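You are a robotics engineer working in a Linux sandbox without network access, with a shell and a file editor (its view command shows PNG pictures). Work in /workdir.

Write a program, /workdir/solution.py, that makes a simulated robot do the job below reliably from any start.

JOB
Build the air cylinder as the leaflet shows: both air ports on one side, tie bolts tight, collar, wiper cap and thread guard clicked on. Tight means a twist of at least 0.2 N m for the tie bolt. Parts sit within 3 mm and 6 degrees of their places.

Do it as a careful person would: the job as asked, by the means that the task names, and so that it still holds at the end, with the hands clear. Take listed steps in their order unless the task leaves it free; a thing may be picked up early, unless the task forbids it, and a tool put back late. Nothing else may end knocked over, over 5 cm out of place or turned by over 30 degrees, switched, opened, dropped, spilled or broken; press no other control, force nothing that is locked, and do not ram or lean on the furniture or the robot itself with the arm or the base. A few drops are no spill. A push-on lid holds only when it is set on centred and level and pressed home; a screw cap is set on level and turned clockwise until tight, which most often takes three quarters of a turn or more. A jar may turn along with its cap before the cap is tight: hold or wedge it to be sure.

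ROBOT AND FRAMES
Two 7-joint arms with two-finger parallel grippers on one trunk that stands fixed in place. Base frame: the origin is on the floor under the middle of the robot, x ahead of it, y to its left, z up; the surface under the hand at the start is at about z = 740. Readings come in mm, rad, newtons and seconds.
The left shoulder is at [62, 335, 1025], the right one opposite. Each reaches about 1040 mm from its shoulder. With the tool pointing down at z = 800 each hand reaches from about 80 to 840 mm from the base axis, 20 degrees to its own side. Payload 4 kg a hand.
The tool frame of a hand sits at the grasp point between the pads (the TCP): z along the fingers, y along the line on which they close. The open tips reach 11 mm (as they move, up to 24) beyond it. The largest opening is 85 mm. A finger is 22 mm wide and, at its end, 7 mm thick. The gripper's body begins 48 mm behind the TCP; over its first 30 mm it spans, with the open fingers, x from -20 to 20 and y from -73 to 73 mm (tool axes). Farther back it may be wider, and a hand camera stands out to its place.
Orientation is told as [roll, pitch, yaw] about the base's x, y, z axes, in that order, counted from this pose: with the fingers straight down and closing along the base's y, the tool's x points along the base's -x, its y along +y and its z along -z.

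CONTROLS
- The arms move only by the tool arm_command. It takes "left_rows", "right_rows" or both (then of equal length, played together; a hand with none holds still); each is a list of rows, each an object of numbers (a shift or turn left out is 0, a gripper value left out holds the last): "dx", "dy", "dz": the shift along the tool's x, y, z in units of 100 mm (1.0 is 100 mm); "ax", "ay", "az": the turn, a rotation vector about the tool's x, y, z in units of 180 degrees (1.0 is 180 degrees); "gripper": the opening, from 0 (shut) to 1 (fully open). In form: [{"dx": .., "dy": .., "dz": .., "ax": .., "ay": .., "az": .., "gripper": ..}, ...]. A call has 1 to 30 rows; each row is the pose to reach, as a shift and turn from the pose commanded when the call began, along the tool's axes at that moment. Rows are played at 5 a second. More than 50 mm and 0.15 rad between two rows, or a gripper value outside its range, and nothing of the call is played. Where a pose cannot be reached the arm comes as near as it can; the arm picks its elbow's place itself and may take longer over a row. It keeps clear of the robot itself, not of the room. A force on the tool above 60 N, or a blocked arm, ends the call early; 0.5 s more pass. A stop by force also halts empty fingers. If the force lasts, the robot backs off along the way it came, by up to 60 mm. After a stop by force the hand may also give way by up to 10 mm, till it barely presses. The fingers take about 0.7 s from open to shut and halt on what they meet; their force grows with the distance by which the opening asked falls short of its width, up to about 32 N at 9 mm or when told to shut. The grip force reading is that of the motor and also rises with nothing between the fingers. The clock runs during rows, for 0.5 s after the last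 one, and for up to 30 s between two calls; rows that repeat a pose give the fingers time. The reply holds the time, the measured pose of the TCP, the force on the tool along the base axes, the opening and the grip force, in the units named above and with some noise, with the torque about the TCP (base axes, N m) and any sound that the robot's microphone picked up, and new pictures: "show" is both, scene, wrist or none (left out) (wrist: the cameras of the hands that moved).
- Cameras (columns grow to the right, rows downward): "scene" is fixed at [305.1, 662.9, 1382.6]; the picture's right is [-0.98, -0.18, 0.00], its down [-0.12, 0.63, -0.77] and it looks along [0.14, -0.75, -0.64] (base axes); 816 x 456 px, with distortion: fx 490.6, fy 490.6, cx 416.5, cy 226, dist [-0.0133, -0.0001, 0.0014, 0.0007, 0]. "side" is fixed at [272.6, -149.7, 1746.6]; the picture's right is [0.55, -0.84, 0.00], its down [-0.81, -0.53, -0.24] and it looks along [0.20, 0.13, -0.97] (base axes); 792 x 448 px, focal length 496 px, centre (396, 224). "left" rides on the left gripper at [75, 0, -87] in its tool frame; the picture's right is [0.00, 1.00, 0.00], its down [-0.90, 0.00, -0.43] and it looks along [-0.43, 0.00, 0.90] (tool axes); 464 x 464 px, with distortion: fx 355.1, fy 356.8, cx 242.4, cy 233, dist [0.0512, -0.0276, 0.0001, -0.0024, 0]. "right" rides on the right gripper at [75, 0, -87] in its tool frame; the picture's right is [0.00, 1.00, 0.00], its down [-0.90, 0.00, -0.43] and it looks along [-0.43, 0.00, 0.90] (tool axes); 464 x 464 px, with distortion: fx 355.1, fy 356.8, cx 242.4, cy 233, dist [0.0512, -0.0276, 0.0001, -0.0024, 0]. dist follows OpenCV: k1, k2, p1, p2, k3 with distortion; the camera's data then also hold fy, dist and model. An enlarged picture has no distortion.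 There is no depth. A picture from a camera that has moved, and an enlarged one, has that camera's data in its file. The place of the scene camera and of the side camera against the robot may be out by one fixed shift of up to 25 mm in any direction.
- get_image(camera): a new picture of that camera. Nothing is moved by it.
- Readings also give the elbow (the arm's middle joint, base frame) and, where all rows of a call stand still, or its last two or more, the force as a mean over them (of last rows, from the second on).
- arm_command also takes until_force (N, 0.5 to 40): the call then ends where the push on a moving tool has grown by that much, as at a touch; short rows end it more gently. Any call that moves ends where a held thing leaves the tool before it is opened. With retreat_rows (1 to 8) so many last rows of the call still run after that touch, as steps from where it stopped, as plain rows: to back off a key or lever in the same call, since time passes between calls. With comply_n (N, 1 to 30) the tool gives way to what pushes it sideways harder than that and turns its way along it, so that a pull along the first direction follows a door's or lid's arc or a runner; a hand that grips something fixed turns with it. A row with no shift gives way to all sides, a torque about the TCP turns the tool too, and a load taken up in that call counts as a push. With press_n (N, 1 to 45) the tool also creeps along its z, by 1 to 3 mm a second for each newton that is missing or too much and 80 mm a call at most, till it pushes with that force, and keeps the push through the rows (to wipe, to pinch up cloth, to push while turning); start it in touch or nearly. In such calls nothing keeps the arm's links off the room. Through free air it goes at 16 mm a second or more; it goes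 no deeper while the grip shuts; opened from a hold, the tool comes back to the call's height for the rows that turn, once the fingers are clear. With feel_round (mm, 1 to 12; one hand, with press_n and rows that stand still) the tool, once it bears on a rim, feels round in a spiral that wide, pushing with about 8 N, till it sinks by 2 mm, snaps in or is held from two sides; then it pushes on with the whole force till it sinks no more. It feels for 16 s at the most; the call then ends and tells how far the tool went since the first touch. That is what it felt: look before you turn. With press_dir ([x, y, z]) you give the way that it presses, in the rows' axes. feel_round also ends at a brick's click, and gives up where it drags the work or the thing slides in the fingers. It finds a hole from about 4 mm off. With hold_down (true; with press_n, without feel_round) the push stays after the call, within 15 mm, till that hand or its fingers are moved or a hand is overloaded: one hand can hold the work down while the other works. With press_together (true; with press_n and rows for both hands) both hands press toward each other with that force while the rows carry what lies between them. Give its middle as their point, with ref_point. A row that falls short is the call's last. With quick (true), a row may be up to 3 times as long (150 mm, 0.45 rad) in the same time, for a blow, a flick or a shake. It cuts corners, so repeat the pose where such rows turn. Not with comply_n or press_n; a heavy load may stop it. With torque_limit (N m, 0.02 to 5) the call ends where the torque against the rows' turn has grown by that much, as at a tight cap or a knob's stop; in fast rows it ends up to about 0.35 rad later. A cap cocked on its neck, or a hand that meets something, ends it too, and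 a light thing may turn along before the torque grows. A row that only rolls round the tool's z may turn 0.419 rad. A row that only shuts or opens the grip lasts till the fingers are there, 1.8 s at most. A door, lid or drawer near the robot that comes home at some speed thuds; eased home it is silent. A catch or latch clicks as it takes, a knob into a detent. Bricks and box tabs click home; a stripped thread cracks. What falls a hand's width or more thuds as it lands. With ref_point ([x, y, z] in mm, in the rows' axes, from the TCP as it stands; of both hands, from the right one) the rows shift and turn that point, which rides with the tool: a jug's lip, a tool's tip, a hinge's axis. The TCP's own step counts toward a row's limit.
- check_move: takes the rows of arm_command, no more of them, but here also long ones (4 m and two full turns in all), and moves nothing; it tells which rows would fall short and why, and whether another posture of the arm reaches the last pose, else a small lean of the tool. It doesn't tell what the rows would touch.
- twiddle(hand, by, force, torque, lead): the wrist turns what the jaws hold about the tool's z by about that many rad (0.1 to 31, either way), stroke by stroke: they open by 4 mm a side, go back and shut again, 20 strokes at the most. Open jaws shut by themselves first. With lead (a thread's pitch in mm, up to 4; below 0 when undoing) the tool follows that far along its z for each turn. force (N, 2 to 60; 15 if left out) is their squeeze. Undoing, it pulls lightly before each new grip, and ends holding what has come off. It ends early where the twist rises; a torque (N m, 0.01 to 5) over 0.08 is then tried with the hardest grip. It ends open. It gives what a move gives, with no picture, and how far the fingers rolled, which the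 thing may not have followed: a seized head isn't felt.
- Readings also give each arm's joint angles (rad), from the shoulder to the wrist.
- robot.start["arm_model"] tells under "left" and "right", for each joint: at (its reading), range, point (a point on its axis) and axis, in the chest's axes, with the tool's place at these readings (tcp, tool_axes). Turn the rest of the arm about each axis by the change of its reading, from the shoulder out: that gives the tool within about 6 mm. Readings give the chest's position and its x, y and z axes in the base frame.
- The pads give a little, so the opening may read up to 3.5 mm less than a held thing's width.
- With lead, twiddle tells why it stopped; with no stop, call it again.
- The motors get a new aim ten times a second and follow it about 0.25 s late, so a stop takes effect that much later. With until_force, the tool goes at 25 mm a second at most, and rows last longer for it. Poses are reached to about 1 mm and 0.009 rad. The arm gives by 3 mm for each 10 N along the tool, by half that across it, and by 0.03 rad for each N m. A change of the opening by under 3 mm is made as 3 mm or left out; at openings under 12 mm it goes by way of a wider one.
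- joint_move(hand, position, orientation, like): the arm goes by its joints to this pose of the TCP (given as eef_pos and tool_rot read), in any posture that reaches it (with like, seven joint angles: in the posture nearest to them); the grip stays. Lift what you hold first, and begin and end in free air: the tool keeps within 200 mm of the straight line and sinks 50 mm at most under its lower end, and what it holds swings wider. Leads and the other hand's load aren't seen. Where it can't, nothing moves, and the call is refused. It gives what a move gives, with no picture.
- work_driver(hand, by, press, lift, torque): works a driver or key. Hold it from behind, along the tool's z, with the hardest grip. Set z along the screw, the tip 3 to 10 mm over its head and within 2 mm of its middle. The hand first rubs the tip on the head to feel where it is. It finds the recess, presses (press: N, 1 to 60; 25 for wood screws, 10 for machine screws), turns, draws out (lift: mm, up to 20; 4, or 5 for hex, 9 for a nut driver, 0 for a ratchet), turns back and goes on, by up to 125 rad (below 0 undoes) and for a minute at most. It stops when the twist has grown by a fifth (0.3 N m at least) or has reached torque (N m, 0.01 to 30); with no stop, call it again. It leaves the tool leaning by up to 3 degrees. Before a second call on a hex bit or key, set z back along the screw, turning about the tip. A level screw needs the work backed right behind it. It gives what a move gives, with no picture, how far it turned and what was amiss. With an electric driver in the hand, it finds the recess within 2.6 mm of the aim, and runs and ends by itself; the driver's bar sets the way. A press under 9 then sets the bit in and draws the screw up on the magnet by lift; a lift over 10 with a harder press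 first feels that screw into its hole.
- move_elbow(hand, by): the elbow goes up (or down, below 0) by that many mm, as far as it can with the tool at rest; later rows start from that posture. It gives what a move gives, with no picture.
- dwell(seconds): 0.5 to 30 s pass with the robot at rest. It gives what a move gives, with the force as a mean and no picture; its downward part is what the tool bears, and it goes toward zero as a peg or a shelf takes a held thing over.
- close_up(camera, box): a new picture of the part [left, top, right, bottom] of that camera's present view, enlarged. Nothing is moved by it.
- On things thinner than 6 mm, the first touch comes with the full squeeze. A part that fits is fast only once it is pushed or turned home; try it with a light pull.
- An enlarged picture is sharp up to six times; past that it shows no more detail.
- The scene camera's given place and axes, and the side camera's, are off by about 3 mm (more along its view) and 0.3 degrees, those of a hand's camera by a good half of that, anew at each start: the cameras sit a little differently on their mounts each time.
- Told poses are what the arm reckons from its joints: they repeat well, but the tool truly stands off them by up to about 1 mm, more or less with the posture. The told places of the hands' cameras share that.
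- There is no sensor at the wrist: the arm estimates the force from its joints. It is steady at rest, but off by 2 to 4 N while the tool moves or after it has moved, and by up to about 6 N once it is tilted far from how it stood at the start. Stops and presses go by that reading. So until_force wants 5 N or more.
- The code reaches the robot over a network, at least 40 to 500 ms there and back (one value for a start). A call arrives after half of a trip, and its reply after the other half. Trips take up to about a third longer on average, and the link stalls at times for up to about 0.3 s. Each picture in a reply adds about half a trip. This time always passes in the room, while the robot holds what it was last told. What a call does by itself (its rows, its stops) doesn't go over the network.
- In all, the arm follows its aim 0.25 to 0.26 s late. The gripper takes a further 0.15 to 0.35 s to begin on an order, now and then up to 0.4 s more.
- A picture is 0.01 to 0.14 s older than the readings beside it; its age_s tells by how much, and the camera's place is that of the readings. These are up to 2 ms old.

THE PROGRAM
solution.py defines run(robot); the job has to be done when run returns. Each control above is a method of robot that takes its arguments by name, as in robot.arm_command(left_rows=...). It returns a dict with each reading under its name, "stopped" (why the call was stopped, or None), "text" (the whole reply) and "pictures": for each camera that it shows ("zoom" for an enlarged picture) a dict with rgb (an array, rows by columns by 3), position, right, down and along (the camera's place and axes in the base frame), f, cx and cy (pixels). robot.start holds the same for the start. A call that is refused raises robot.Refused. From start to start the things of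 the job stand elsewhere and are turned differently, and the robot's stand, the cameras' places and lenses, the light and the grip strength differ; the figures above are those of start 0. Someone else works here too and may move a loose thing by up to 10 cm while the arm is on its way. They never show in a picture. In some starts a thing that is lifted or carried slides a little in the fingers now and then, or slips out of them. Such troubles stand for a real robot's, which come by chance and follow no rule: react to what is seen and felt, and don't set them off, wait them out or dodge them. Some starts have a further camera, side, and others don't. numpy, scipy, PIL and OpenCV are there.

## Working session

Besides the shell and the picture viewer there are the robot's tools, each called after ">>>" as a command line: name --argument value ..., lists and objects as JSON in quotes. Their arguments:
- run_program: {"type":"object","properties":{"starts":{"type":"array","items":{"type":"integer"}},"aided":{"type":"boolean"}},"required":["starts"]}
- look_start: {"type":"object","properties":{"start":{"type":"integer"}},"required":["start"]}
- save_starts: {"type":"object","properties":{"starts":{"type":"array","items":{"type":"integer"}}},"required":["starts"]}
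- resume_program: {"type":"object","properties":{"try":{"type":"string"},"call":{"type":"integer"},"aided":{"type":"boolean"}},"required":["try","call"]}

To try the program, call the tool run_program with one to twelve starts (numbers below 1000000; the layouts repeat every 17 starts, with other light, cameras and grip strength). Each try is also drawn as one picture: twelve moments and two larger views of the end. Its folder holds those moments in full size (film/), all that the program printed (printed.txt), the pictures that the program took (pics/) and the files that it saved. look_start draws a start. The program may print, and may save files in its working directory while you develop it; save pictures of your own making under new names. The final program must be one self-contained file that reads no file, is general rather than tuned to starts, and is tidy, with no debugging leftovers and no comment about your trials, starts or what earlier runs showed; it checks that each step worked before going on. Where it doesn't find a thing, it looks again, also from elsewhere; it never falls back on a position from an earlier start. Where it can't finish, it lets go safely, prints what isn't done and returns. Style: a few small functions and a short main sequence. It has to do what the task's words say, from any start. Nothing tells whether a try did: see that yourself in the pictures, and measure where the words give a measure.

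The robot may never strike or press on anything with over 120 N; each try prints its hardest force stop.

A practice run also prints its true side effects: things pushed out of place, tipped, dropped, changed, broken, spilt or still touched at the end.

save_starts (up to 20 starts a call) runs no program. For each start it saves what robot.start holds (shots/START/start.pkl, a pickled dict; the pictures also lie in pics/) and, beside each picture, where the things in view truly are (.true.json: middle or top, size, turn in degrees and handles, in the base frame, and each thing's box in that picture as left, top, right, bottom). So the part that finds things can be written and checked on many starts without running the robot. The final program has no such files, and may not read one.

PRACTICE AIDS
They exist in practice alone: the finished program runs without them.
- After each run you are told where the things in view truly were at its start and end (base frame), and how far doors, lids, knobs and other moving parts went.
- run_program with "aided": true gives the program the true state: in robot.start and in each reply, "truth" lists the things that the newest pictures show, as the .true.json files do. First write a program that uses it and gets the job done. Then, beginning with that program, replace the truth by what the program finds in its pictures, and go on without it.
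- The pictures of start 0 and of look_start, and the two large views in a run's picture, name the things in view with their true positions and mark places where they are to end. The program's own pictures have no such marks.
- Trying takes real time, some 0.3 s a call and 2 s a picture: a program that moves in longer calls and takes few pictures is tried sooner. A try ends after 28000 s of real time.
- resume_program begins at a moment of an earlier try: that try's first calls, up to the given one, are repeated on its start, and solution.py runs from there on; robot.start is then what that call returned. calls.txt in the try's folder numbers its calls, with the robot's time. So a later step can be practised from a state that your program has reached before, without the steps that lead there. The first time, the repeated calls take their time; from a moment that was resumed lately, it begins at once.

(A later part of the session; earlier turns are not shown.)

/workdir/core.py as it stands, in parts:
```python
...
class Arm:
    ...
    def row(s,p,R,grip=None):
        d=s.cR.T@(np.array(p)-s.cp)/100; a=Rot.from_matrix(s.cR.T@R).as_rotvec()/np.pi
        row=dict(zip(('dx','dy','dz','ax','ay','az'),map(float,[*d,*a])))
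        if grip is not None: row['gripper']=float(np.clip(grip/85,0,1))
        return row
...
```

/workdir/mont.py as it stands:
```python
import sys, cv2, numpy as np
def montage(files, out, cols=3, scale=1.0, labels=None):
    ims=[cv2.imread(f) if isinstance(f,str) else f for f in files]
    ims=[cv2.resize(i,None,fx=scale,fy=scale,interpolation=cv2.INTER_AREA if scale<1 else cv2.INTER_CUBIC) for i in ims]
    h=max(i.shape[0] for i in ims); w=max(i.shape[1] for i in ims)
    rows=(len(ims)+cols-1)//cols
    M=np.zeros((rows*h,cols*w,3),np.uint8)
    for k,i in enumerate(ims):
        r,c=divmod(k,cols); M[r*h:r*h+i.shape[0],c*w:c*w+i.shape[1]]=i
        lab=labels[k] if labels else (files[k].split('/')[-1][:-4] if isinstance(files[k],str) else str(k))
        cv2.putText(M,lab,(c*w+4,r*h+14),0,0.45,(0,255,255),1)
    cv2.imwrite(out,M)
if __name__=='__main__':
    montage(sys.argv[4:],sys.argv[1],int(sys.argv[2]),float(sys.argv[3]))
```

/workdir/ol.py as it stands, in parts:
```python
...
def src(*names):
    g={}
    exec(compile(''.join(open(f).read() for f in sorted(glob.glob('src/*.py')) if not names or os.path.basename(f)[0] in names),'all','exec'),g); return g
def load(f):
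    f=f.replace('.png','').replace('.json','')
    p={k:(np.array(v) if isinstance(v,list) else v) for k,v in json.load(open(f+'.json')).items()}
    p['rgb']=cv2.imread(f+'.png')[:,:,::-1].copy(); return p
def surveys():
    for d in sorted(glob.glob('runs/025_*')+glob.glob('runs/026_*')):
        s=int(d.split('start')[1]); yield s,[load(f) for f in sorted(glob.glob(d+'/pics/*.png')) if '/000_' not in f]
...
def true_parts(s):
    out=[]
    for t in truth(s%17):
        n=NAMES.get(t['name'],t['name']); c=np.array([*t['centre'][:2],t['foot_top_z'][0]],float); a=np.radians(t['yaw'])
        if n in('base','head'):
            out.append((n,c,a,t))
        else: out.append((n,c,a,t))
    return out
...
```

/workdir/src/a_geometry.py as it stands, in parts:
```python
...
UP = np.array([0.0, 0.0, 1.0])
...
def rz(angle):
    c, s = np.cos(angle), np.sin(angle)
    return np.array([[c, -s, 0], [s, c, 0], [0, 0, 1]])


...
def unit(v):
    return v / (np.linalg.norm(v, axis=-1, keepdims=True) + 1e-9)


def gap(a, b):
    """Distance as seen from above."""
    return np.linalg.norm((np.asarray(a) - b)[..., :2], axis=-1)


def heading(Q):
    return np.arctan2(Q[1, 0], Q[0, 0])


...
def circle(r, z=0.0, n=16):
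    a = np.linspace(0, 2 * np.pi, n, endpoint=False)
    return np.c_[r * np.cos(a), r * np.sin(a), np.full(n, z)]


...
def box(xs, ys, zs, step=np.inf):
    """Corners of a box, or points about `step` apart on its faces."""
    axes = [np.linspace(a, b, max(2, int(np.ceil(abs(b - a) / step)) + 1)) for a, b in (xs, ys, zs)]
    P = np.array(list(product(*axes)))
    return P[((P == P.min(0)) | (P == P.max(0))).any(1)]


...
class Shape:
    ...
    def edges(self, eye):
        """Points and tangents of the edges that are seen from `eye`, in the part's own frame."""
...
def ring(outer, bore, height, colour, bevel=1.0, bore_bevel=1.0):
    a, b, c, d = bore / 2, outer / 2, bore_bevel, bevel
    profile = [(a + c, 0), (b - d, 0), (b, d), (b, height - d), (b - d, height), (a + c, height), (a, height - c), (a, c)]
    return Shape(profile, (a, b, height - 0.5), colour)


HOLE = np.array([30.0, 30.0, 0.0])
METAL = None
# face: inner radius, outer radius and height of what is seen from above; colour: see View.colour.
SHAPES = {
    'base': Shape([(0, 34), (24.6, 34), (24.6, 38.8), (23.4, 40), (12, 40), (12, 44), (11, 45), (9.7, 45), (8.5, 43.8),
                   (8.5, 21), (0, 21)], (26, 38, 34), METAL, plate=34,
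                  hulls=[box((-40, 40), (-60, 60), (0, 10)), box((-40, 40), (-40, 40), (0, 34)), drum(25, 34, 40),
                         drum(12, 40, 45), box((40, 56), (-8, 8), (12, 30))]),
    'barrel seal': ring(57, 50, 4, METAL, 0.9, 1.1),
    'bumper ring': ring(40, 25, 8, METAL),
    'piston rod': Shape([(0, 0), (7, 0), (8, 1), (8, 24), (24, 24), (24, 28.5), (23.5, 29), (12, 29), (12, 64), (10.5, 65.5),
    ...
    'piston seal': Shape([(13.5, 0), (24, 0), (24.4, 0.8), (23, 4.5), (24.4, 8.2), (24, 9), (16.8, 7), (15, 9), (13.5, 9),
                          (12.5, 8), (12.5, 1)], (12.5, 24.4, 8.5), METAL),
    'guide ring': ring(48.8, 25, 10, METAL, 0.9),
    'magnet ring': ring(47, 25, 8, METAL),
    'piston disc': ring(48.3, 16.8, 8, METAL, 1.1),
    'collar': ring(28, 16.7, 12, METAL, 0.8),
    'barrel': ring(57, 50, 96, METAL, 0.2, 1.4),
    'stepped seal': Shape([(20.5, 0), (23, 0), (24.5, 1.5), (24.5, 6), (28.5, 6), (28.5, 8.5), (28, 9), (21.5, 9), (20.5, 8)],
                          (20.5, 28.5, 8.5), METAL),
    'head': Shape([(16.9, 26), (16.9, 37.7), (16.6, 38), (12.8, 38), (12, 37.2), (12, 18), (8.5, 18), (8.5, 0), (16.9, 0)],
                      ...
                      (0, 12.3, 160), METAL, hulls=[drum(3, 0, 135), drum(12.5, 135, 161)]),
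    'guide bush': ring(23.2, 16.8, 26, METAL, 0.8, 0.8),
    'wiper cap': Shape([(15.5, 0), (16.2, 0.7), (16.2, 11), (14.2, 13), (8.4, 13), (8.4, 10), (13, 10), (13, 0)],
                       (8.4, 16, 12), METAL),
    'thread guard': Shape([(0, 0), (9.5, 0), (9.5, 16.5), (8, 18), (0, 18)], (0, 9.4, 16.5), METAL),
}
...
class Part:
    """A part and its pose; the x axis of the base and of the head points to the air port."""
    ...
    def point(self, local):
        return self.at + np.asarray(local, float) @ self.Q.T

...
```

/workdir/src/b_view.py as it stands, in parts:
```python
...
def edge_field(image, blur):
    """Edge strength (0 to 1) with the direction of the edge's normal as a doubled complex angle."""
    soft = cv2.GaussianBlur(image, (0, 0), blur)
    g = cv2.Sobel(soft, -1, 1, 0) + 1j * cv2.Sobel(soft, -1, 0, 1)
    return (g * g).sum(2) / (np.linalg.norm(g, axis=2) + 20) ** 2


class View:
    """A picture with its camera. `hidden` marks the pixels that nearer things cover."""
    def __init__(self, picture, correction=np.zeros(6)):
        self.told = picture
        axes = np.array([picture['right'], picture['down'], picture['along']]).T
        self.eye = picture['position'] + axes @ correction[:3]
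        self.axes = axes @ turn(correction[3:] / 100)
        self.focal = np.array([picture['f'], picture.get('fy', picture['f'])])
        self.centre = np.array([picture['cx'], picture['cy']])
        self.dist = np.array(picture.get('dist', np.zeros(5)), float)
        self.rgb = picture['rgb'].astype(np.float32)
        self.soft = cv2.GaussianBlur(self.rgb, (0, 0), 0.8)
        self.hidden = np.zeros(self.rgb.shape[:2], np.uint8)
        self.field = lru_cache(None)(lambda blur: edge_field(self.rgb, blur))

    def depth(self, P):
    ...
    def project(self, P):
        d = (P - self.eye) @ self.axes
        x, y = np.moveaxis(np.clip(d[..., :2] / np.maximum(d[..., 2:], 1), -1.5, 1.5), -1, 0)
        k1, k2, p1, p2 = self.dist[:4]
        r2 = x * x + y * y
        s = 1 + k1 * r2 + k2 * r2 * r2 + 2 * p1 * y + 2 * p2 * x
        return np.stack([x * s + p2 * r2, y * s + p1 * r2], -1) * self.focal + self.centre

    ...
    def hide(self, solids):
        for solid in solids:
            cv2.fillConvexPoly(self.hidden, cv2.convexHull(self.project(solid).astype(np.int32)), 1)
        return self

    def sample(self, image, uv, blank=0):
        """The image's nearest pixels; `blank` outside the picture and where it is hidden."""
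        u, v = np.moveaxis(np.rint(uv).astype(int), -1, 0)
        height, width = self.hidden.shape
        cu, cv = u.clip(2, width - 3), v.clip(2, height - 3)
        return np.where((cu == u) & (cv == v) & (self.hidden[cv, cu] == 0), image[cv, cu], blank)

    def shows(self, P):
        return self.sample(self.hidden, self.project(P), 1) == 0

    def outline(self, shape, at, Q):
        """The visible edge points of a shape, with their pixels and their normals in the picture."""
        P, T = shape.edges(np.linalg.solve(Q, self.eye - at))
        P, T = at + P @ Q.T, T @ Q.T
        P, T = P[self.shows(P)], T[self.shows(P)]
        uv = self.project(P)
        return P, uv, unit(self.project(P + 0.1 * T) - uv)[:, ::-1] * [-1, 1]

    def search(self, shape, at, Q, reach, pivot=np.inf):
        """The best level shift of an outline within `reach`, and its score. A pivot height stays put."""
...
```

```bash
cd /workdir && python - <<'EOF'
import re
s=open('src/a_geometry.py').read()
s=s.replace("METAL = None\n# face: inner radius, outer radius and height of what is seen from above; colour: see View.colour.","METAL = (0.02, -0.03)\n# face: inner radius, outer radius and height of what shows from above; colour: log red/green, log blue/green.")
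for a,b in (("ring(57, 50, 4, METAL,","ring(57, 50, 4, (0.29, 0.42),"),("ring(40, 25, 8, METAL)","ring(40, 25, 8, (0.32, -0.65))"),("(12.5, 24.4, 8.5), METAL","(12.5, 24.4, 8.5), (-0.44, 0.37)"),
 ("ring(47, 25, 8, METAL)","ring(47, 25, 8, (0.29, -0.16))"),("ring(28, 16.7, 12, METAL","ring(28, 16.7, 12, (0.15, -0.55)"),("(20.5, 28.5, 8.5), METAL","(20.5, 28.5, 8.5), (-0.57, -0.37)"),
 ("ring(23.2, 16.8, 26, METAL","ring(23.2, 16.8, 26, (0.26, -0.4)"),("(8.4, 16, 12), METAL","(8.4, 16, 12), (-0.7, 0.0)"),("(0, 9.4, 16.5), METAL","(0, 9.4, 16.5), (0.9, 0.0)")):
    assert a in s,a; s=s.replace(a,b)
open('src/a_geometry.py','w').write(s)
EOF
cat > src/c_find.py <<'EOF'


# ---------------------------------------------------------------- finding parts

def colours(view, P):
    """Log red/green, log blue/green and log brightness at the visible points, against the picture's median."""
    uv = np.rint(view.project(P[view.shows(P)])).astype(int)
    c = np.log(view.rgb[uv[:, 1], uv[:, 0]] + 10) - np.log(np.median(view.rgb[view.hidden == 0][::50], 0) + 10)
    return np.c_[c[:, 0] - c[:, 1], c[:, 2] - c[:, 1], c.max(1)] if len(c) else np.zeros((1, 3))


def colour_match(view, part):
    inner, outer, height = part.shape.face
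    seen = np.median(colours(view, part.point(circle((inner + outer) / 2, height, 32))), 0)
    wanted = np.array(part.shape.colour)
    return 1 / (1 + (gap(seen, [*wanted, 0]) / (0.1 + 0.35 * np.linalg.norm(wanted))) ** 4)


def face_port(view, part):
    """Turns a base or a head by quarter turns so that its x axis points to the brass and blue air port."""
    def evidence(Q):
        nut, collet = (colours(view, part.at + box((x, x + 3), (-4, 4), (z, z + 3), 2) @ Q.T) @ [1, -1, 0]
                       for x, z in ((43, part.shape.plate - 10), (51, part.shape.plate - 10)))
        return np.percentile(nut, 80) - np.percentile(collet, 20)
    part.Q = max((part.Q @ rz(k * np.pi / 2) for k in range(4)), key=evidence)
    return evidence(part.Q)


def has_foot(view, part):
    """Near 1 where the black foot plate of the base shows beside the block, else near 0."""
    flanks = [np.median(colours(view, part.point(box((-20, 20), (y, y + 4), (10, 10), 4)))[:, 2]) for y in (-57, 53)]
    beside = np.median(colours(view, part.point(circle(85, 0, 40)))[:, 2])
    return 1 / (1 + np.exp((min(flanks) - beside + 0.45) / 0.08))


@lru_cache(None)
def stencils(name, pixel):
    """The outline of a part's upper face as kernels for an edge field, one for each heading worth trying."""
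    shape = SHAPES[name]
    if shape.plate:
        P, T = shape.edges(1000 * UP)
        P, T = P[gap(P, 0) > 30], T[gap(P, 0) > 30]
    else:
        P = np.vstack([circle(r, 0, 90) for r in shape.face[:2] if r > 0])
        T = unit(np.cross(UP, P))
    half, kernels = int(gap(P, 0).max() / pixel) + 2, []
    for yaw in np.radians(np.arange(0, 90, 5) if shape.plate else [0]):
        kernel = np.zeros((2 * half + 1,) * 2, complex)
        i, j, _ = (np.rint(P @ rz(yaw).T / pixel).astype(int).clip(-half, half) + half).T
        np.add.at(kernel, (j, i), -(T @ rz(yaw).T @ [1, 1j, 0]) ** 2 / len(P))
        kernels.append((yaw, kernel))
    return kernels


def upright_candidates(view, name, floor, area, most=6, pixel=1.25):
    """Places in `area` (x range, y range) where the part may stand at height `floor`, with their scores."""
    shape = SHAPES[name]
    x, y = np.meshgrid(np.arange(*area[0], pixel), np.arange(*area[1], pixel))
    plane = np.dstack([x, y, np.full(x.shape, floor + shape.face[2])])
    uv = view.project(plane).astype(np.float32)
    field = edge_field(cv2.remap(view.rgb, uv[..., 0], uv[..., 1], cv2.INTER_LINEAR), 0.8) * view.shows(plane)
    yaws, kernels = zip(*stencils(name, pixel))
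    maps = np.array([cv2.filter2D(field.real, -1, k.real) + cv2.filter2D(field.imag, -1, k.imag) for k in kernels])
    best, found = maps.max(0), []
    for _ in range(3 * most):
        j, i = np.unravel_index(best.argmax(), best.shape)
        if best[j, i] < 0.05 or len(found) == most:
            break
        cv2.circle(best, (i, j), 6, -1, -1)
        part = Part(name, np.array([x[j, i], y[j, i], floor]), rz(yaws[maps[:, j, i].argmax()]))
        score = colour_match(view, part)
        if score > 0.2:
            part.at, edges = view.search(shape, part.at, part.Q, 2)
            score *= edges * np.sqrt(view.shows(part.point(circle(shape.face[1], shape.face[2]))).mean())
            if shape.plate:
                score *= np.clip(face_port(view, part), 0.5, 1)
                score *= 0.2 + 0.8 * abs(has_foot(view, part) - (name == 'head'))
            found.append((score, part))
    return found
EOF
cat > t1.py <<'EOF'
from ol import *
globals().update(src('a','b','c'))
import pickle,sys
FING=None
def fingers(p,w=85):
    A=np.array([p['right'],p['down'],p['along']]).T; R=A@np.array([[0,1,0],[-.9024,0,-.431],[-.431,0,.9024]]); pos=p['position']-R@[75,0,-87]
    t=np.sqrt(57.15**2-(w/2-5.5)**2)-32.25
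    B=[box((-21,21),(-75,75),(-103,-48))]
    for s in(-1,1): B+=[box((-12,12),(s*w/2,s*(w/2+13)),(t-40,t+1)),box((-19,19),(s*w/2,s*(w/2+32)),(-60,t-30))]
    return [pos+b@R.T for b in B]
out={}
for s,pics in surveys():
    t0=time.time(); res={}
    for p in pics:
        v=View(p).hide(fingers(p))
        for n in SHAPES:
            floor={'barrel seal':753.7,'tie bolt':745}.get(n,740)
            e=v.eye; res.setdefault(n,[]).extend((sc,q.at,q.Q,np.median(colours(v,q.point(circle(sum(q.shape.face[:2])/2,q.shape.face[2],32))),0)) for sc,q in upright_candidates(v,n,floor,((e[0]-280,e[0]+310),(e[1]-310,e[1]+310))))
    out[s]=res; print(s,round(time.time()-t0,1),end='; ',flush=True)
pickle.dump(out,open('cand.pkl','wb'))
EOF
python t1.py
cat > t2.py <<'EOF'
from ol import *
import pickle
out=pickle.load(open('cand.pkl','rb'))
for n in out[17]:
    rows=[]
    for s,res in out.items():
        T=true_parts(s); P=[c for m,c,a,t in T if m=='barrel seal'][0]
        tr=[c-(8*np.array([np.cos(a+np.pi/2*0),np.sin(a),0]) if 0 else 0) for m,c,a,t in T if m==n]
        if n=='tie bolt': tr.append(tr[0]*[1,0,1]+[0,P[1]-239,0])
        C=sorted(res[n],key=lambda r:-r[0])
        C=[r for r in C if not(r[1][0]>P[0]+85 and r[1][1]>P[1]-115) and r[1][1]<P[1]+450 and r[1][0]>P[0]-320]
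        if not tr: tr=[C[0][1]]
        near=lambda r,c: np.linalg.norm((r[1]-c)[:2])<(14 if n in('base','head') else 7)
        good=min(max([r[0] for r in C if near(r,c)],default=0) for c in tr); bad=[r for r in C if not any(np.linalg.norm((r[1]-c)[:2])<25 for c in tr)]
        who=[m for m,c,a,t in T if bad and np.linalg.norm((bad[0][1]-c)[:2])<30]
        rows.append(f"{good*100:.0f}/{bad[0][0]*100 if bad else 0:.0f}{who[0].split()[-1][:3] if who else ''}")
    print(f'{n:13}',' '.join(rows))
    if n in('collar','wiper cap','thread guard'): print(np.median([max(res[n],key=lambda r:r[0])[3] for res in out.values()],0))
EOF
python t2.py
```

```text
17 22.0; 18 23.6; 19 24.4; 20 22.1; 21 20.2; 22 21.9; 23 23.3; 24 20.3; 25 20.1; 27 21.0; 29 21.2; 30 20.5; 32 21.3; 33 24.5; base          69/64hea 57/24hea 66/16hea 54/56hea 65/41hea 71/15hea 70/16hea 60/52hea 68/15hea 68/45hea 58/48hea 71/52hea 73/37hea 64/37hea
barrel seal   66/0 66/0 68/0 74/0 65/0 64/0 64/0 66/17sea 74/0 66/0 67/0 69/0 66/0 66/0
bumper ring   68/0 83/0 86/10rin 82/0 86/0 86/0 88/9rin 88/11rin 61/0 89/12 90/34 88/10rin 88/11rin 85/10rin
piston rod    61/39rin 67/42rin 58/43dis 72/36dis 64/59 69/51rin 0/42rin 51/35bas 64/51rin 64/50rin 64/46bas 61/49rin 67/52rin 0/35rin
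piston seal   72/0 53/13 56/0 77/14 73/0 75/18 73/13 75/0 75/0 76/0 75/0 74/13 75/0 75/12
guide ring    91/74bas 92/61dis 85/67dis 71/64hea 93/67bas 73/64dis 89/65dis 92/78bas 93/67bas 89/74bas 93/69bas 93/70bas 92/65bas 92/74bas
magnet ring   69/55rin 71/58rin 75/60rin 74/48rin 68/62rin 70/57rin 71/54rin 76/56rin 75/50rin 71/61rin 68/61rin 71/59rin 76/60rin 74/55rin
piston disc   93/74rin 92/78rin 91/71rin 93/61hea 93/74rin 90/67bas 91/71rin 92/76rin 93/75rin 93/70bas 91/76rin 93/73rin 92/71rin 92/77rin
collar        86/53rin 89/60rin 88/62rin 91/57rin 87/59rin 88/62rin 88/58rin 86/59rin 86/55bus 88/51bus 89/61rin 89/67rin 87/57rin 86/56rin
[ 0.18 -0.54  0.58]
barrel        74/36hea 70/46 74/51sea 69/39sea 85/46sea 71/38sea 72/40sea 83/44bas 76/39 79/38 76/43sea 73/41rin 78/53sea 72/51sea
stepped seal  81/0 82/0 86/0 82/0 82/0 81/0 81/0 83/0 82/0 81/0 81/0 80/0 84/0 83/0
head          25/14bas 61/14bas 78/16bas 28/17bas 32/19bas 77/13bas 79/15 44/26bas 81/25bas 65/21bas 55/16 39/19bas 50/17bas 54/38bas
tie bolt      0/53hea 34/51rin 32/34rin 23/37dis 33/28sea 53/36rin 53/54 52/58rin 0/47rod 52/24 54/28 0/58rin 52/64rin 0/40rin
guide bush    75/66 81/67 78/66 79/78 75/67 77/72 77/68 78/63 82/68 75/68 87/73 77/73 82/71 76/65rinTraceback (most recent call last):
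  File "/workdir/t2.py", line 12, in <module>
    if not tr: tr=[C[0][1]]
                   ~^^^
IndexError: list index out of range
```

```bash
cd /workdir && cat > t3.py <<'EOF'
from ol import *
import pickle
out=pickle.load(open('cand.pkl','rb'))
for s in (17,22):
  T=true_parts(s)
  for n in ('magnet ring','guide bush','wiper cap','thread guard','head','tie bolt'):
    print(s,n)
    for r in sorted(out[s][n],key=lambda r:-r[0])[:5]:
        d=[(np.linalg.norm((r[1]-c)[:2]),m) for m,c,a,t in T]; print('   ',round(r[0],2),r[1],r[3],min(d)[1],round(min(d)[0]))
EOF
python t3.py; python mont.py m1.png 3 1 $(ls runs/025_start17/pics/*.png | grep -v 000_)
```

```text
17 magnet ring
    0.69 [316.4  264.25 740.  ] [ 0.27 -0.13  0.08] magnet ring 1
    0.55 [336.52  78.   740.  ] [ 0.36 -0.58  0.53] bumper ring 6
    0.46 [322.65 257.63 740.  ] [ 0.24 -0.1  -0.53] magnet ring 9
    0.41 [343.69  68.51 740.  ] [ 0.34 -0.37 -0.24] bumper ring 8
    0.34 [340.9  82.5 740. ] [ 0.41 -0.72  0.41] bumper ring 7
17 guide bush
    0.75 [ 652.39 -257.51  740.  ] [ 0.25 -0.36  0.47] guide bush 1
    0.67 [ 648.64 -256.66  740.  ] [ 0.29 -0.4   0.08] guide bush 3
    0.66 [489.08  -1.22 740.  ] [ 0.18 -0.53  0.47] barrel seal 85
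    0.63 [500.43  -3.95 740.  ] [ 0.11 -0.45  0.59] barrel seal 74
    0.61 [ 652.5  -256.85  740.  ] [ 0.28 -0.39  0.16] guide bush 1
17 wiper cap
    0.75 [ 295.4  -240.27  740.  ] [-0.52 -0.03  0.37] piston rod 70
    0.38 [ 299.05 -242.67  740.  ] [-0.61 -0.03 -0.05] piston rod 71
17 thread guard
    0.78 [287.42 -78.27 740.  ] [ 0.86 -0.07  0.56] piston disc 78
17 head
    0.25 [ 406.54 -363.67  740.  ] [ 0.02 -0.04  0.5 ] head 8
    0.14 [447.35 131.63 740.  ] [ 0.02 -0.03  0.8 ] base 9
    0.13 [446.31 128.74 740.  ] [ 0.02 -0.02  0.36] base 7
    0.12 [387.35 131.63 740.  ] [ 0.   -0.01  0.28] base 52
    0.11 [ 400.71 -304.09  740.  ] [ 0.01 -0.   -0.01] piston seal 58
17 tie bolt
    0.53 [ 417.19 -360.1   745.  ] [ 0.02 -0.04  0.06] head 4
    0.49 [857.09 194.58 745.  ] [ 0.04 -0.05  0.62] stepped seal 300
    0.41 [ 565.99 -169.93  745.  ] [ 0.03 -0.02 -0.51] tie bolt 3
    0.4 [ 567.34 -168.26  745.  ] [ 0.01  0.   -0.57] tie bolt 2
    0.39 [ 564.05 -112.5   745.  ] [ 0.02 -0.01 -0.76] tie bolt 2
22 magnet ring
    0.7 [459.65 156.97 740.  ] [ 0.26 -0.12  0.19] magnet ring 1
    0.7 [459.95 157.25 740.  ] [ 0.29 -0.14  0.01] magnet ring 1
    0.57 [543.2  331.13 740.  ] [ 0.26 -0.41  0.26] bumper ring 6
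    0.56 [537.58 335.5  740.  ] [ 0.25 -0.44  0.51] bumper ring 5
    0.55 [532.58 330.25 740.  ] [ 0.28 -0.5   0.4 ] bumper ring 4
22 guide bush
    0.77 [ 534.19 -148.96  740.  ] [ 0.3  -0.42  0.18] guide bush 2
    0.75 [ 534.69 -144.46  740.  ] [ 0.26 -0.38  0.4 ] guide bush 7
    0.75 [ 533.2  -147.06  740.  ] [ 0.29 -0.44  0.54] guide bush 4
    0.72 [ 474.29 -324.46  740.  ] [ 0.19 -0.53  0.38] piston rod 122
    0.47 [534.5  325.14 740.  ] [ 0.23 -0.14 -0.16] bumper ring 6
22 wiper cap
    0.81 [ 634.48 -165.37  740.  ] [-0.75 -0.04  0.31] tie bolt 82
    0.8 [ 635.99 -163.15  740.  ] [-0.77 -0.    0.29] tie bolt 80
    0.77 [ 634.63 -167.67  740.  ] [-0.86 -0.02  0.24] tie bolt 82
    0.47 [ 629.73 -166.9   740.  ] [-0.78 -0.01  0.05] tie bolt 86
    0.44 [ 635.5  -168.91  740.  ] [-0.72 -0.   -0.01] tie bolt 81
22 thread guard
    0.79 [ 452.22 -427.78  740.  ] [ 1.   -0.05  0.45] piston rod 155
    0.6 [904.47 -12.88 740.  ] [ 0.87 -0.06  0.14] guide ring 149
    0.47 [871.58   6.73 740.  ] [ 0.78 -0.05  0.15] barrel 121
    0.4 [902.91 -66.79 740.  ] [ 0.84 -0.05  0.09] guide ring 137
    0.27 [870.49 -20.54 740.  ] [ 0.65 -0.05 -0.05] guide ring 115
22 head
    0.77 [ 855.9  -352.15  740.  ] [ 0.03 -0.04  0.37] head 6
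    0.44 [ 855.66 -352.94  740.  ] [ 0.02 -0.05  0.16] head 6
    0.13 [607.46  73.51 740.  ] [ 0.03 -0.03  0.46] base 13
    0.11 [603.29  69.01 740.  ] [ 0.03 -0.02  0.35] base 7
    0.11 [594.56  67.66 740.  ] [ 0.03 -0.05  0.5 ] base 3
22 tie bolt
    0.75 [ 717.41 -326.89  745.  ] [ 0.03 -0.01 -0.5 ] tie bolt 54
    0.61 [ 718.3 -269.6  745. ] [ 0.03 -0.01 -0.35] tie bolt 4
    0.57 [ 716.66 -158.74  745.  ] [ 0.02 -0.03 -0.69] tie bolt 2
    0.53 [ 717.58 -213.38  745.  ] [ 0.03 -0.01 -0.19] tie bolt 4
    0.5 [ 717.35 -215.85  745.  ] [ 0.02 -0.04 -0.78] tie bolt 2
```

View /workdir/m1.png

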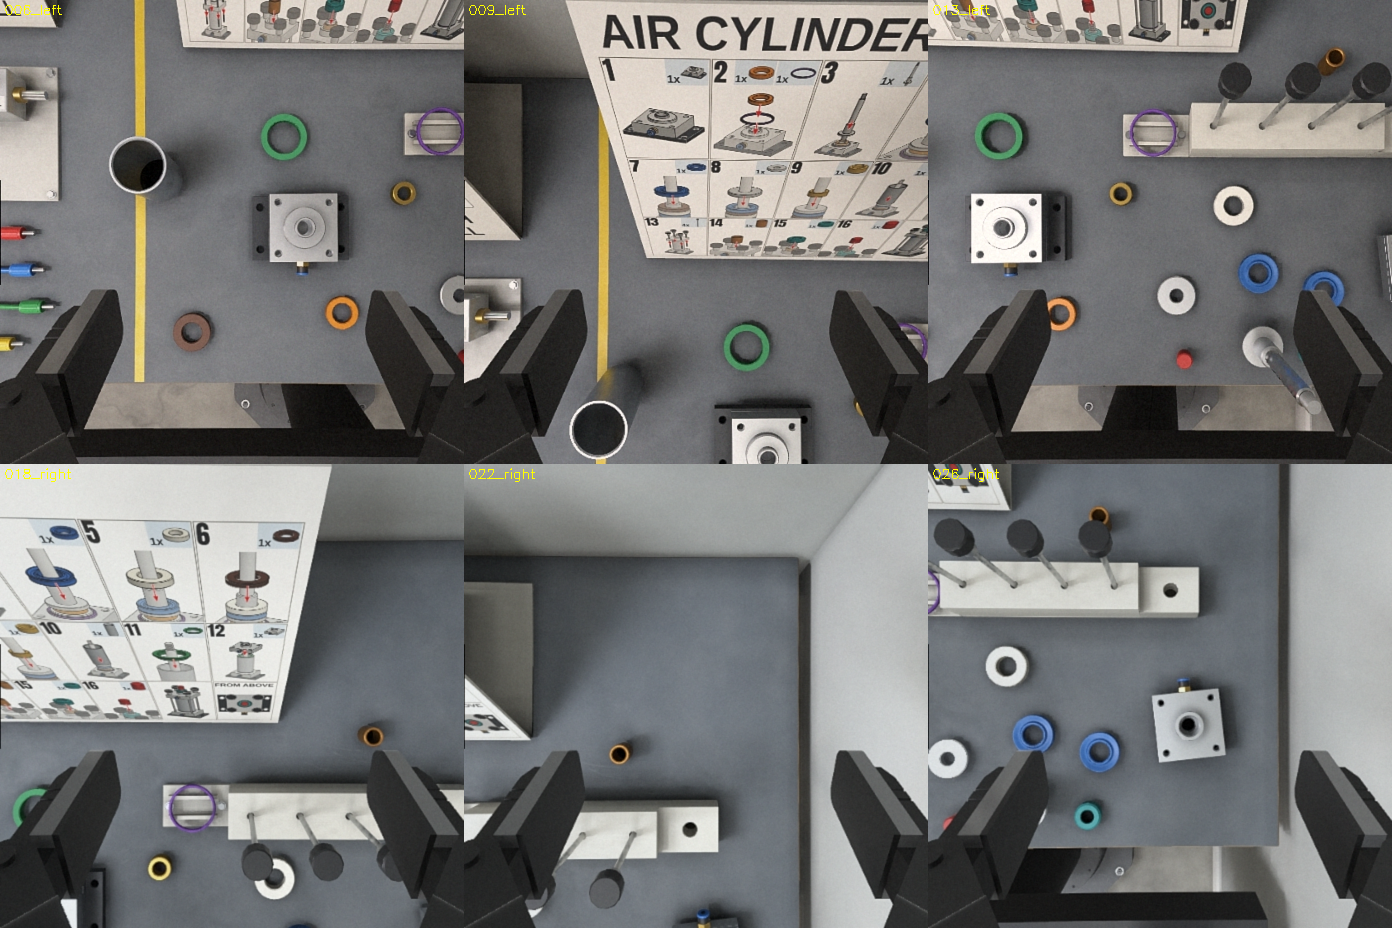

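```bash
cd /workdir && python - <<'EOF'
s=open('src/c_find.py').read()
a=s.index('def colours'); b=s.index('def face_port')
s=s[:a]+'''def colour_match(view, part):
    """The share of the part's upper face that has the right colour."""
    inner, outer, height = part.shape.face
    seen, wanted = view.colours(part.point(circle((inner + outer) / 2, height, 32))), np.array(part.shape.colour)
    match = 1 / (1 + (gap(seen, [*wanted, 0]) / (0.12 + 0.35 * np.linalg.norm(wanted))) ** 4)
    return np.mean(match * ((seen[:, 2] < -0.25) if part.name == 'tie bolt' else (seen[:, 2] > -0.6)))


'''+s[b:]
s=s.replace('colours(view, ','view.colours(')
s=s.replace("beside = np.median(view.colours(part.point(circle(85, 0, 40)))[:, 2])\n    return 1 / (1 + np.exp((min(flanks) - beside + 0.45) / 0.08))",
"beside = np.percentile(view.colours(part.point(circle(80, 0, 40)))[:, 2], 30)\n    return 1 / (1 + np.exp((min(flanks) - beside + 0.4) / 0.08))")
a=s.index("    x, y = np.meshgrid(np.arange(*area[0]"); b=s.index("    yaws, kernels = zip")
s=s[:a]+"    x, y, field = view.plan(4 * round((floor + shape.face[2]) / 4), area, pixel)\n"+s[b:]
s=s.replace('''        score = colour_match(view, part)
        if score > 0.2:
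            part.at, edges = view.search(shape, part.at, part.Q, 2)
            score *= edges * np.sqrt(''','''        if colour_match(view, part) > 0.2:
            part.at, score = view.search(shape, part.at, part.Q, 2)
            score *= colour_match(view, part) * np.sqrt(''')
s=s.replace("range(3 * most)","range(5 * most)")
open('src/c_find.py','w').write(s)
s=open('src/b_view.py').read()
s=s.replace("""        self.field = lru_cache(None)(lambda blur: edge_field(self.rgb, blur))
""","""        self.grey = np.log(np.median(self.rgb[:len(self.rgb) * 2 // 3:4, ::4], (0, 1)) + 10)
        self.field = lru_cache(None)(lambda blur: edge_field(self.rgb, blur))
        self.plan = lru_cache(2)(self.plan)
""")
s=s.replace('''    def outline(self''','''    def colours(self, P):
        """Log red/green, log blue/green and log brightness at the visible points, against the picture's median."""
        u, v = np.rint(self.project(P[self.shows(P)])).astype(int).T
        c = np.log(self.rgb[v, u] + 10) - self.grey
        return np.c_[c[:, 0] - c[:, 1], c[:, 2] - c[:, 1], c.max(1)] if len(c) else np.zeros((1, 3))

    def plan(self, height, area, pixel):
        """The edge field of a level plane over `area` (x range, y range), as seen from straight above."""
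        x, y = np.meshgrid(np.arange(*area[0], pixel), np.arange(*area[1], pixel))
        uv = self.project(np.dstack([x, y, np.full(x.shape, height)])).astype(np.float32)
        field = edge_field(cv2.remap(self.rgb, uv[..., 0], uv[..., 1], cv2.INTER_LINEAR), 0.8)
        return x, y, field * (self.sample(self.hidden, uv, 1) == 0)

    def outline(self''')
open('src/b_view.py','w').write(s)
s=open('src/a_geometry.py').read()
s=s.replace('see View.colour','').replace("(0.15, -0.55)","(0.17, -0.56)").replace("(-0.7, 0.0)","(-0.65, -0.02)")
open('src/a_geometry.py','w').write(s)
s=open('t1.py').read()
s=s.replace("colours(v,","v.colours(").replace("for n in SHAPES:","for n in sorted(SHAPES,key=lambda n:SHAPES[n].face[2]+14*(n=='barrel seal')):")
open('t1.py','w').write(s)
s=open('t2.py').read()
s=s.replace("if not tr: tr=[C[0][1]]","if not tr: tr=[C[0][1]] if C else [P]").replace("who[0].split()[-1][:3]","who[0][:3]")
open('t2.py','w').write(s)
EOF
python t1.py; echo; python t2.py
```

```text
17 12.3; 18 11.9; 19 11.9; 20 11.6; 21 11.3; 22 12.0; 23 11.9; 24 11.3; 25 10.4; 27 11.9; 29 12.6; 30 11.2; 32 12.8; 33 12.9; 
bumper ring   68/17 83/21 84/22 82/24 86/18 86/19 88/20 87/18 64/15 89/20 90/18 88/20 88/18 85/20
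magnet ring   69/38gui 71/36gui 75/43gui 74/53gui 68/41bum 71/41gui 71/34gui 76/28gui 75/29bum 71/42gui 68/28gui 71/35gui 76/25bum 74/33gui
piston disc   93/74gui 92/78gui 91/73gui 93/64gui 93/75gui 90/69gui 91/73gui 92/76gui 93/75gui 93/72gui 91/76gui 93/73gui 92/72gui 92/77gui
piston seal   70/0 58/8 51/0 75/14 70/0 70/12 68/0 74/0 73/0 73/10 70/9 66/7 75/0 74/7
stepped seal  81/0 82/0 86/0 82/0 82/0 81/0 80/0 83/0 82/0 81/0 81/0 80/0 84/0 83/0
guide ring    91/74bas 92/61pis 88/68pis 75/64hea 93/66bas 83/64bas 89/66pis 92/78bas 93/68bas 90/74bas 93/70bas 93/71bas 93/66bas 92/75bas
collar        86/56gui 88/57gui 88/52gui 91/53gui 87/56gui 88/56gui 88/55gui 86/52gui 83/50gui 88/50gui 89/52gui 89/52gui 87/55gui 86/52gui
[ 0.18 -0.54  0.6 ]
wiper cap     79/9ste 84/7ste 81/16pis 81/9pis 7/0 80/11pis 80/5ste 82/8ste 82/6ste 81/6ste 80/7ste 79/8ste 9/7ste 80/5ste
[-0.75 -0.02  0.27]
thread guard  78/0 79/0 75/0 84/0 70/0 79/0 77/0 80/0 78/0 76/0 83/0 82/0 76/0 77/0
[ 0.99 -0.08  0.54]
barrel seal   67/0 64/0 69/0 75/0 65/11pis 63/10gui 63/0 66/12pis 74/0 65/0 66/0 68/0 66/0 65/0
guide bush    75/69 81/68 78/71 78/79 75/66 76/72 77/70 77/66 82/64 75/69 87/73 77/77 82/72 76/67
head          24/14bas 54/13bas 78/15bas 34/19bas 29/22bas 76/13bas 78/15bas 46/27bas 81/25bas 79/21bas 60/16 46/19bas 51/18bas 52/38bas
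piston rod    61/38gui 67/42gui 58/43pis 72/38gui 64/57 62/54gui 0/41bas 0/35bas 64/51gui 63/52gui 64/46bas 61/49gui 67/52gui 0/35gui
base          67/65hea 55/29hea 62/17hea 53/55hea 66/44hea 70/15hea 70/16hea 62/58hea 67/15hea 55/16hea 58/41hea 71/54hea 70/41hea 61/38hea
barrel        74/35 70/38 76/49ste 68/38 85/48ste 70/39bas 72/41pis 83/44bas 76/36 79/33pis 75/36ste 73/42gui 78/45ste 72/42ste
tie bolt      0/13 34/22 32/18 21/15mag 27/14 50/16 45/26pis 29/45bum 0/10gui 50/19 52/17bar 0/31gui 49/26gui 27/40bum
```

```bash
cd /workdir && cat > t3.py <<'EOF'
from ol import *
import pickle
globals().update(src('a','b','c'))
out=pickle.load(open('cand.pkl','rb'))
exec(open('t1.py').read().split('FING=None')[1].split('out={}')[0])
ims=[];lab=[]
for s,pics in surveys():
    T=true_parts(s); row=[]
    for n in ('base','head'):
        c=[c for m,c,a,t in T if m==n][0]; r=max([r for r in out[s][n] if gap(r[1],c)<14],key=lambda r:r[0]); q=Part(n,r[1],r[2]); vals=[]
        for p in pics:
            v=View(p).hide(fingers(p))
            if v.shows(q.point(circle(45,30))).all():
                fl=[np.median(v.colours(q.point(box((-20, 20), (y, y + 4), (10, 10), 4)))[:, 2]) for y in (-57, 53)]; b=np.percentile(v.colours(q.point(circle(80, 0, 40)))[:, 2], 30)
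                vals.append(np.r_[np.array(fl)-b,face_port(v,q)])
                if s in(17,20,21,24) and len(ims)<24:
                    u=v.project(q.at+[0,0,20]).astype(int); ims.append(cv2.getRectSubPix(p['rgb'][:,:,::-1].copy(),(130,130),tuple(map(float,u)))); lab.append(f'{s}{n} {vals[-1]}')
        row.append(' '.join(map(str,vals)))
    print(s,' | '.join(row))
montage(ims,'m1.png',5,2,lab)
montage([p['rgb'][:,:,::-1] for s,P in surveys() if s in(21,32) for p in P],'m2.png',4,0.75)
EOF
python t3.py
```

```text
17 [-0.29 -0.74  1.18] [ 0.05 -0.6   1.03] | [-0.55 -0.01  1.23]
18 [-0.28 -0.63  1.15] [-0.01 -0.64  1.12] | [-0.06 -0.37  1.32]
19 [-0.4  -0.66  1.39] [-0.05 -0.49  1.36] | [-0.09 -0.13  1.13]
20 [-0.36 -0.49  1.17] [-0.23 -0.56  1.32] | [-0.04 -0.46  1.15]
21 [-0.37 -0.76  1.15] [-0.1  -0.68  1.3 ] | [-0.04 -0.5   1.24]
22 [-0.4  -0.67  0.92] [-0.26 -0.72  1.43] | [-0.06 -0.11  1.46]
23 [-0.37  0.39  0.95] [-0.31 -0.8   1.44] | [-0.16 -0.03  1.52] [-0.13 -0.09  1.22]
24 [-0.46 -0.55  1.29] [-0.6  -0.38  1.1 ] [-0.38 -0.13  1.14] | [-0.02 -0.41  0.98] [-0.06 -0.42  1.05]
25 [-0.07 -0.58  1.21] | [-0.1  -0.1   1.25]
27 [-0.04 -0.23  1.34] [-0.47  0.03  1.16] | [ 0.42 -0.01  1.25] [ 0.41 -0.07  1.46]
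29 [-0.73 -0.33  1.21] [-0.48  0.    0.79] | [ 0.04 -0.29  1.33] [ 0.02 -0.41  1.11] [ 0.03 -0.46  1.51]
30 [-0.39 -0.64  0.99] [-0.2  -0.66  1.42] | [-0.32 -0.02  0.9 ] [-0.63 -0.    1.18] [-0.38 -0.05  0.43]
32 [-0.45 -0.11  1.02] [-0.22 -0.64  1.37] | [ 0.08 -0.32  0.78] [ 0.09 -0.39  1.45]
33 [-0.56 -0.46  1.47] [-0.49 -0.26  1.23] [-0.3  -0.12  0.35] | [-0.03 -0.28  1.18]
```

View /workdir/m1.png

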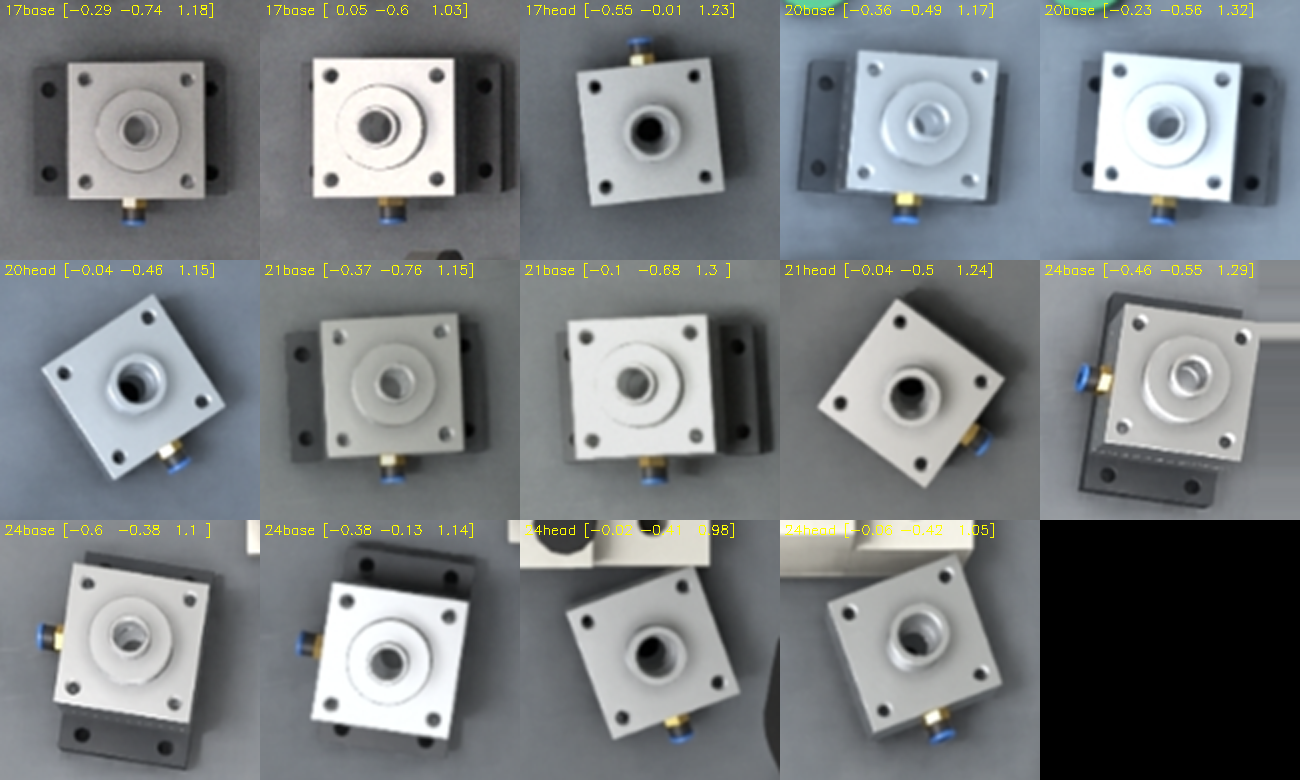

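View /workdir/m2.png

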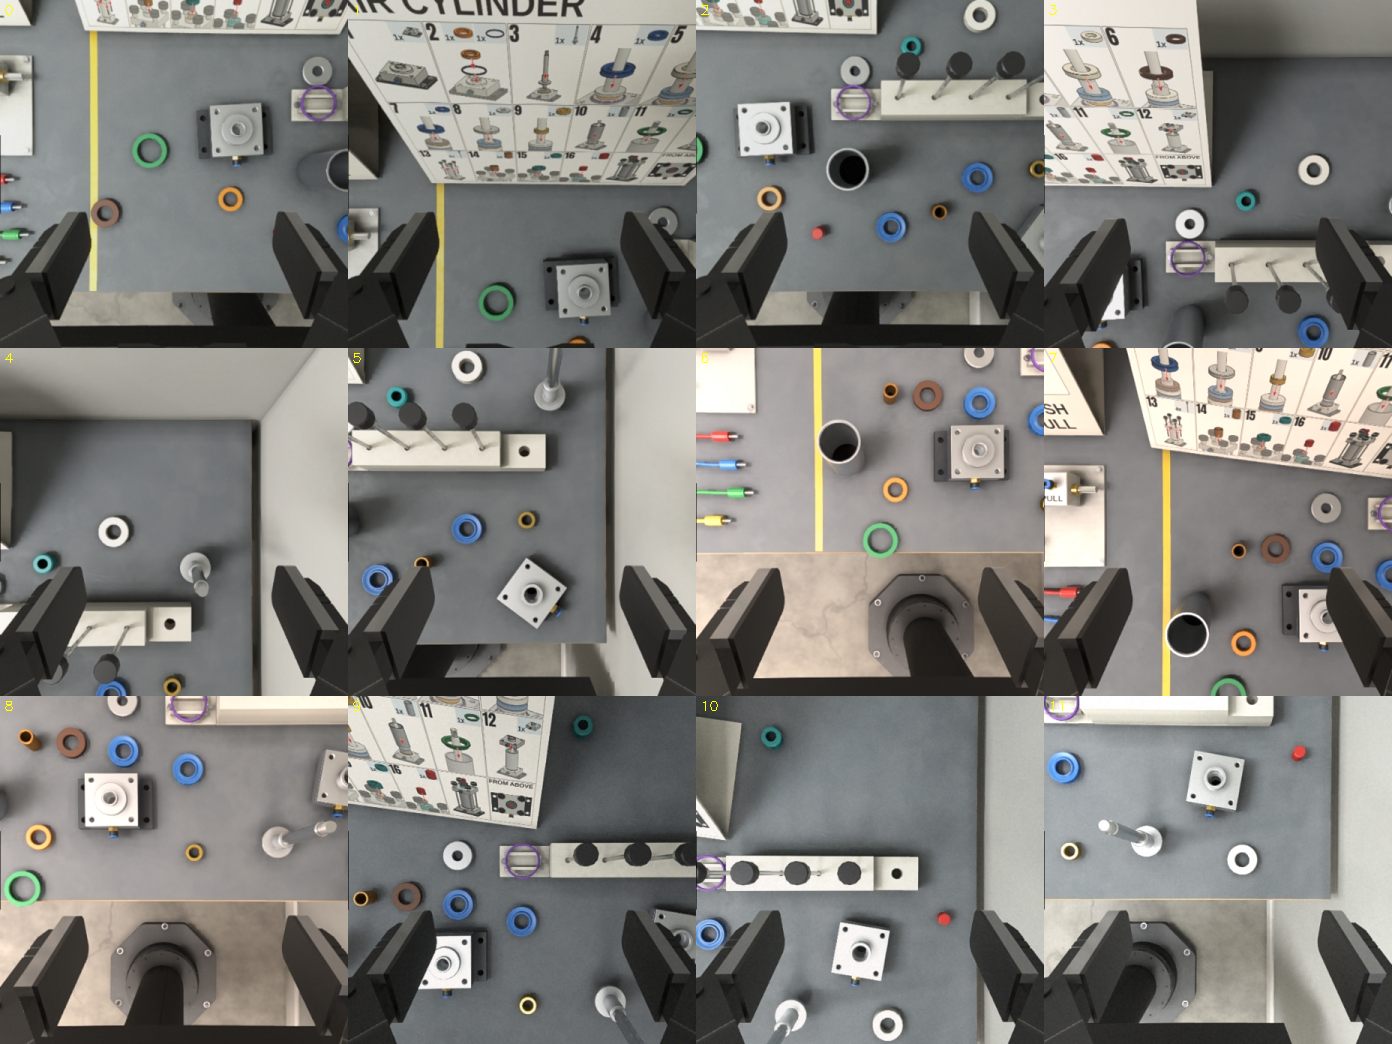

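```bash
cd /workdir && cat >> src/c_find.py <<'EOF'


def locate(views, corners, around, reach, step):
    """The level pose of a fixture, near `around`, in which its outline through `corners` fits the views best."""
    P = np.vstack([np.linspace(a, b, int(np.linalg.norm(b - a) / 14) + 3)[1:-1] for a, b in zip(corners, np.roll(corners, -1, 0))])
    T = np.vstack([np.tile(unit(b - a), (int(np.linalg.norm(b - a) / 14) + 1, 1)) for a, b in zip(corners, np.roll(corners, -1, 0))])
    at, yaw, sweep = np.array(around, float), 0.0, 0.24
    for blur in (3.0, 1.0):
        ticks = np.arange(-reach, reach + 1, step)
        places = at + np.array(list(product(ticks, ticks, [0])))
        yaws = yaw + np.linspace(-sweep, sweep, 9)
        scores = np.zeros((len(yaws), len(places)))
        for (k, angle), view in product(enumerate(yaws), views):
            X = at + P @ rz(angle).T
            tangent = unit(view.project(X + T @ rz(angle).T) - view.project(X)) @ [1, -1j]
            scores[k] -= (view.sample(view.field(blur), view.project(places[:, None] + X - at)) * tangent ** 2).real.mean(1)
        k, i = np.unravel_index(scores.argmax(), scores.shape)
        at, yaw, reach, step, sweep = places[i], yaws[k], 1.5 * step, 1.0, sweep / 6
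    return at, rz(yaw), scores.max()
EOF
cat > t3.py <<'EOF'
from ol import *
globals().update(src('a','b','c'))
exec(open('t1.py').read().split('FING=None')[1].split('out={}')[0])
RACK=np.array([(-25,-43,42),(25,-43,42),(25,-267,42),(-25,-267,42)],float)
def leaf(w,sl,L): return np.array([(0,-w,1),(0,w,1),(L*np.cos(sl),w,L*np.sin(sl)),(L*np.cos(sl),-w,L*np.sin(sl))],float)
ims=[]
for s,pics in surveys():
    T=true_parts(s); P=[c for m,c,a,t in T if m=='barrel seal'][0]; t0=time.time()
    V=[View(p).hide(fingers(p)) for p in pics]
    at,Q,sc=locate(V,RACK,(650,-90,740),210,6); C=leaf(240,np.radians(53),333)
    a2,Q2,s2=locate(V,C,at+Q@[100,130,0],72,6)
    print(s,at-P,round(np.degrees(heading(Q)),1),round(sc,2),'|',a2-at,round(np.degrees(heading(Q2)),1),round(s2,2),round(time.time()-t0,1))
    if s in(17,32):
        for v in V[1],V[3],V[4]:
            im=v.told['rgb'][:,:,::-1].copy()
            for X in (at+RACK@Q.T,a2+C@Q2.T):
                for a,b in zip(X,np.roll(X,-1,0)):
                    for u in v.project(np.linspace(a,b,40)): cv2.circle(im,tuple(u.round().astype(int)),1,(0,0,255),-1)
            ims.append(im)
montage(ims,'m1.png',3,1)
EOF
python t3.py
```

```text
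17 [  1.   0. -13.] -0.6 2.16 | [103.29 131.99   0.  ] -0.6 1.05 1.9
18 [ -1.  -1. -13.] 0.0 2.38 | [ 87. 183.   0.] 0.6 1.09 1.5
19 [  5.   0. -13.] -0.6 2.18 | [ 96.29 201.99   0.  ] 4.6 0.43 1.6
20 [  2.   6. -13.] 0.0 2.13 | [111. 179.   0.] -1.1 0.56 1.6
21 [  0.   0. -13.] -0.6 2.12 | [120.29 205.99   0.  ] -1.1 0.95 1.5
22 [  1.   1. -13.] 0.0 2.0 | [116. 157.   0.] 1.1 0.56 1.7
23 [ -1.   0. -13.] 0.6 1.98 | [111.7  168.99   0.  ] -0.6 0.52 1.7
24 [ -1.  -1. -13.] 0.0 1.93 | [117. 166.   0.] -1.7 0.59 1.7
25 [  0.   0. -13.] 0.6 2.17 | [ 96.7  172.99   0.  ] -1.1 1.02 1.8
27 [  0.   3. -13.] 0.0 2.23 | [ 75. 153.   0.] 1.7 0.57 1.8
29 [ -3.   2. -13.] 0.6 2.26 | [103.7  170.99   0.  ] 4.6 0.52 1.9
30 [  1.   0. -13.] 0.0 2.44 | [102. 147.   0.] -5.2 0.54 1.8
32 [  1.   1. -13.] 0.0 2.14 | [ 78. 161.   0.] -7.4 0.53 1.8
33 [  1.  -1. -13.] 0.0 2.36 | [108. 150.   0.] -2.3 0.51 1.7
```

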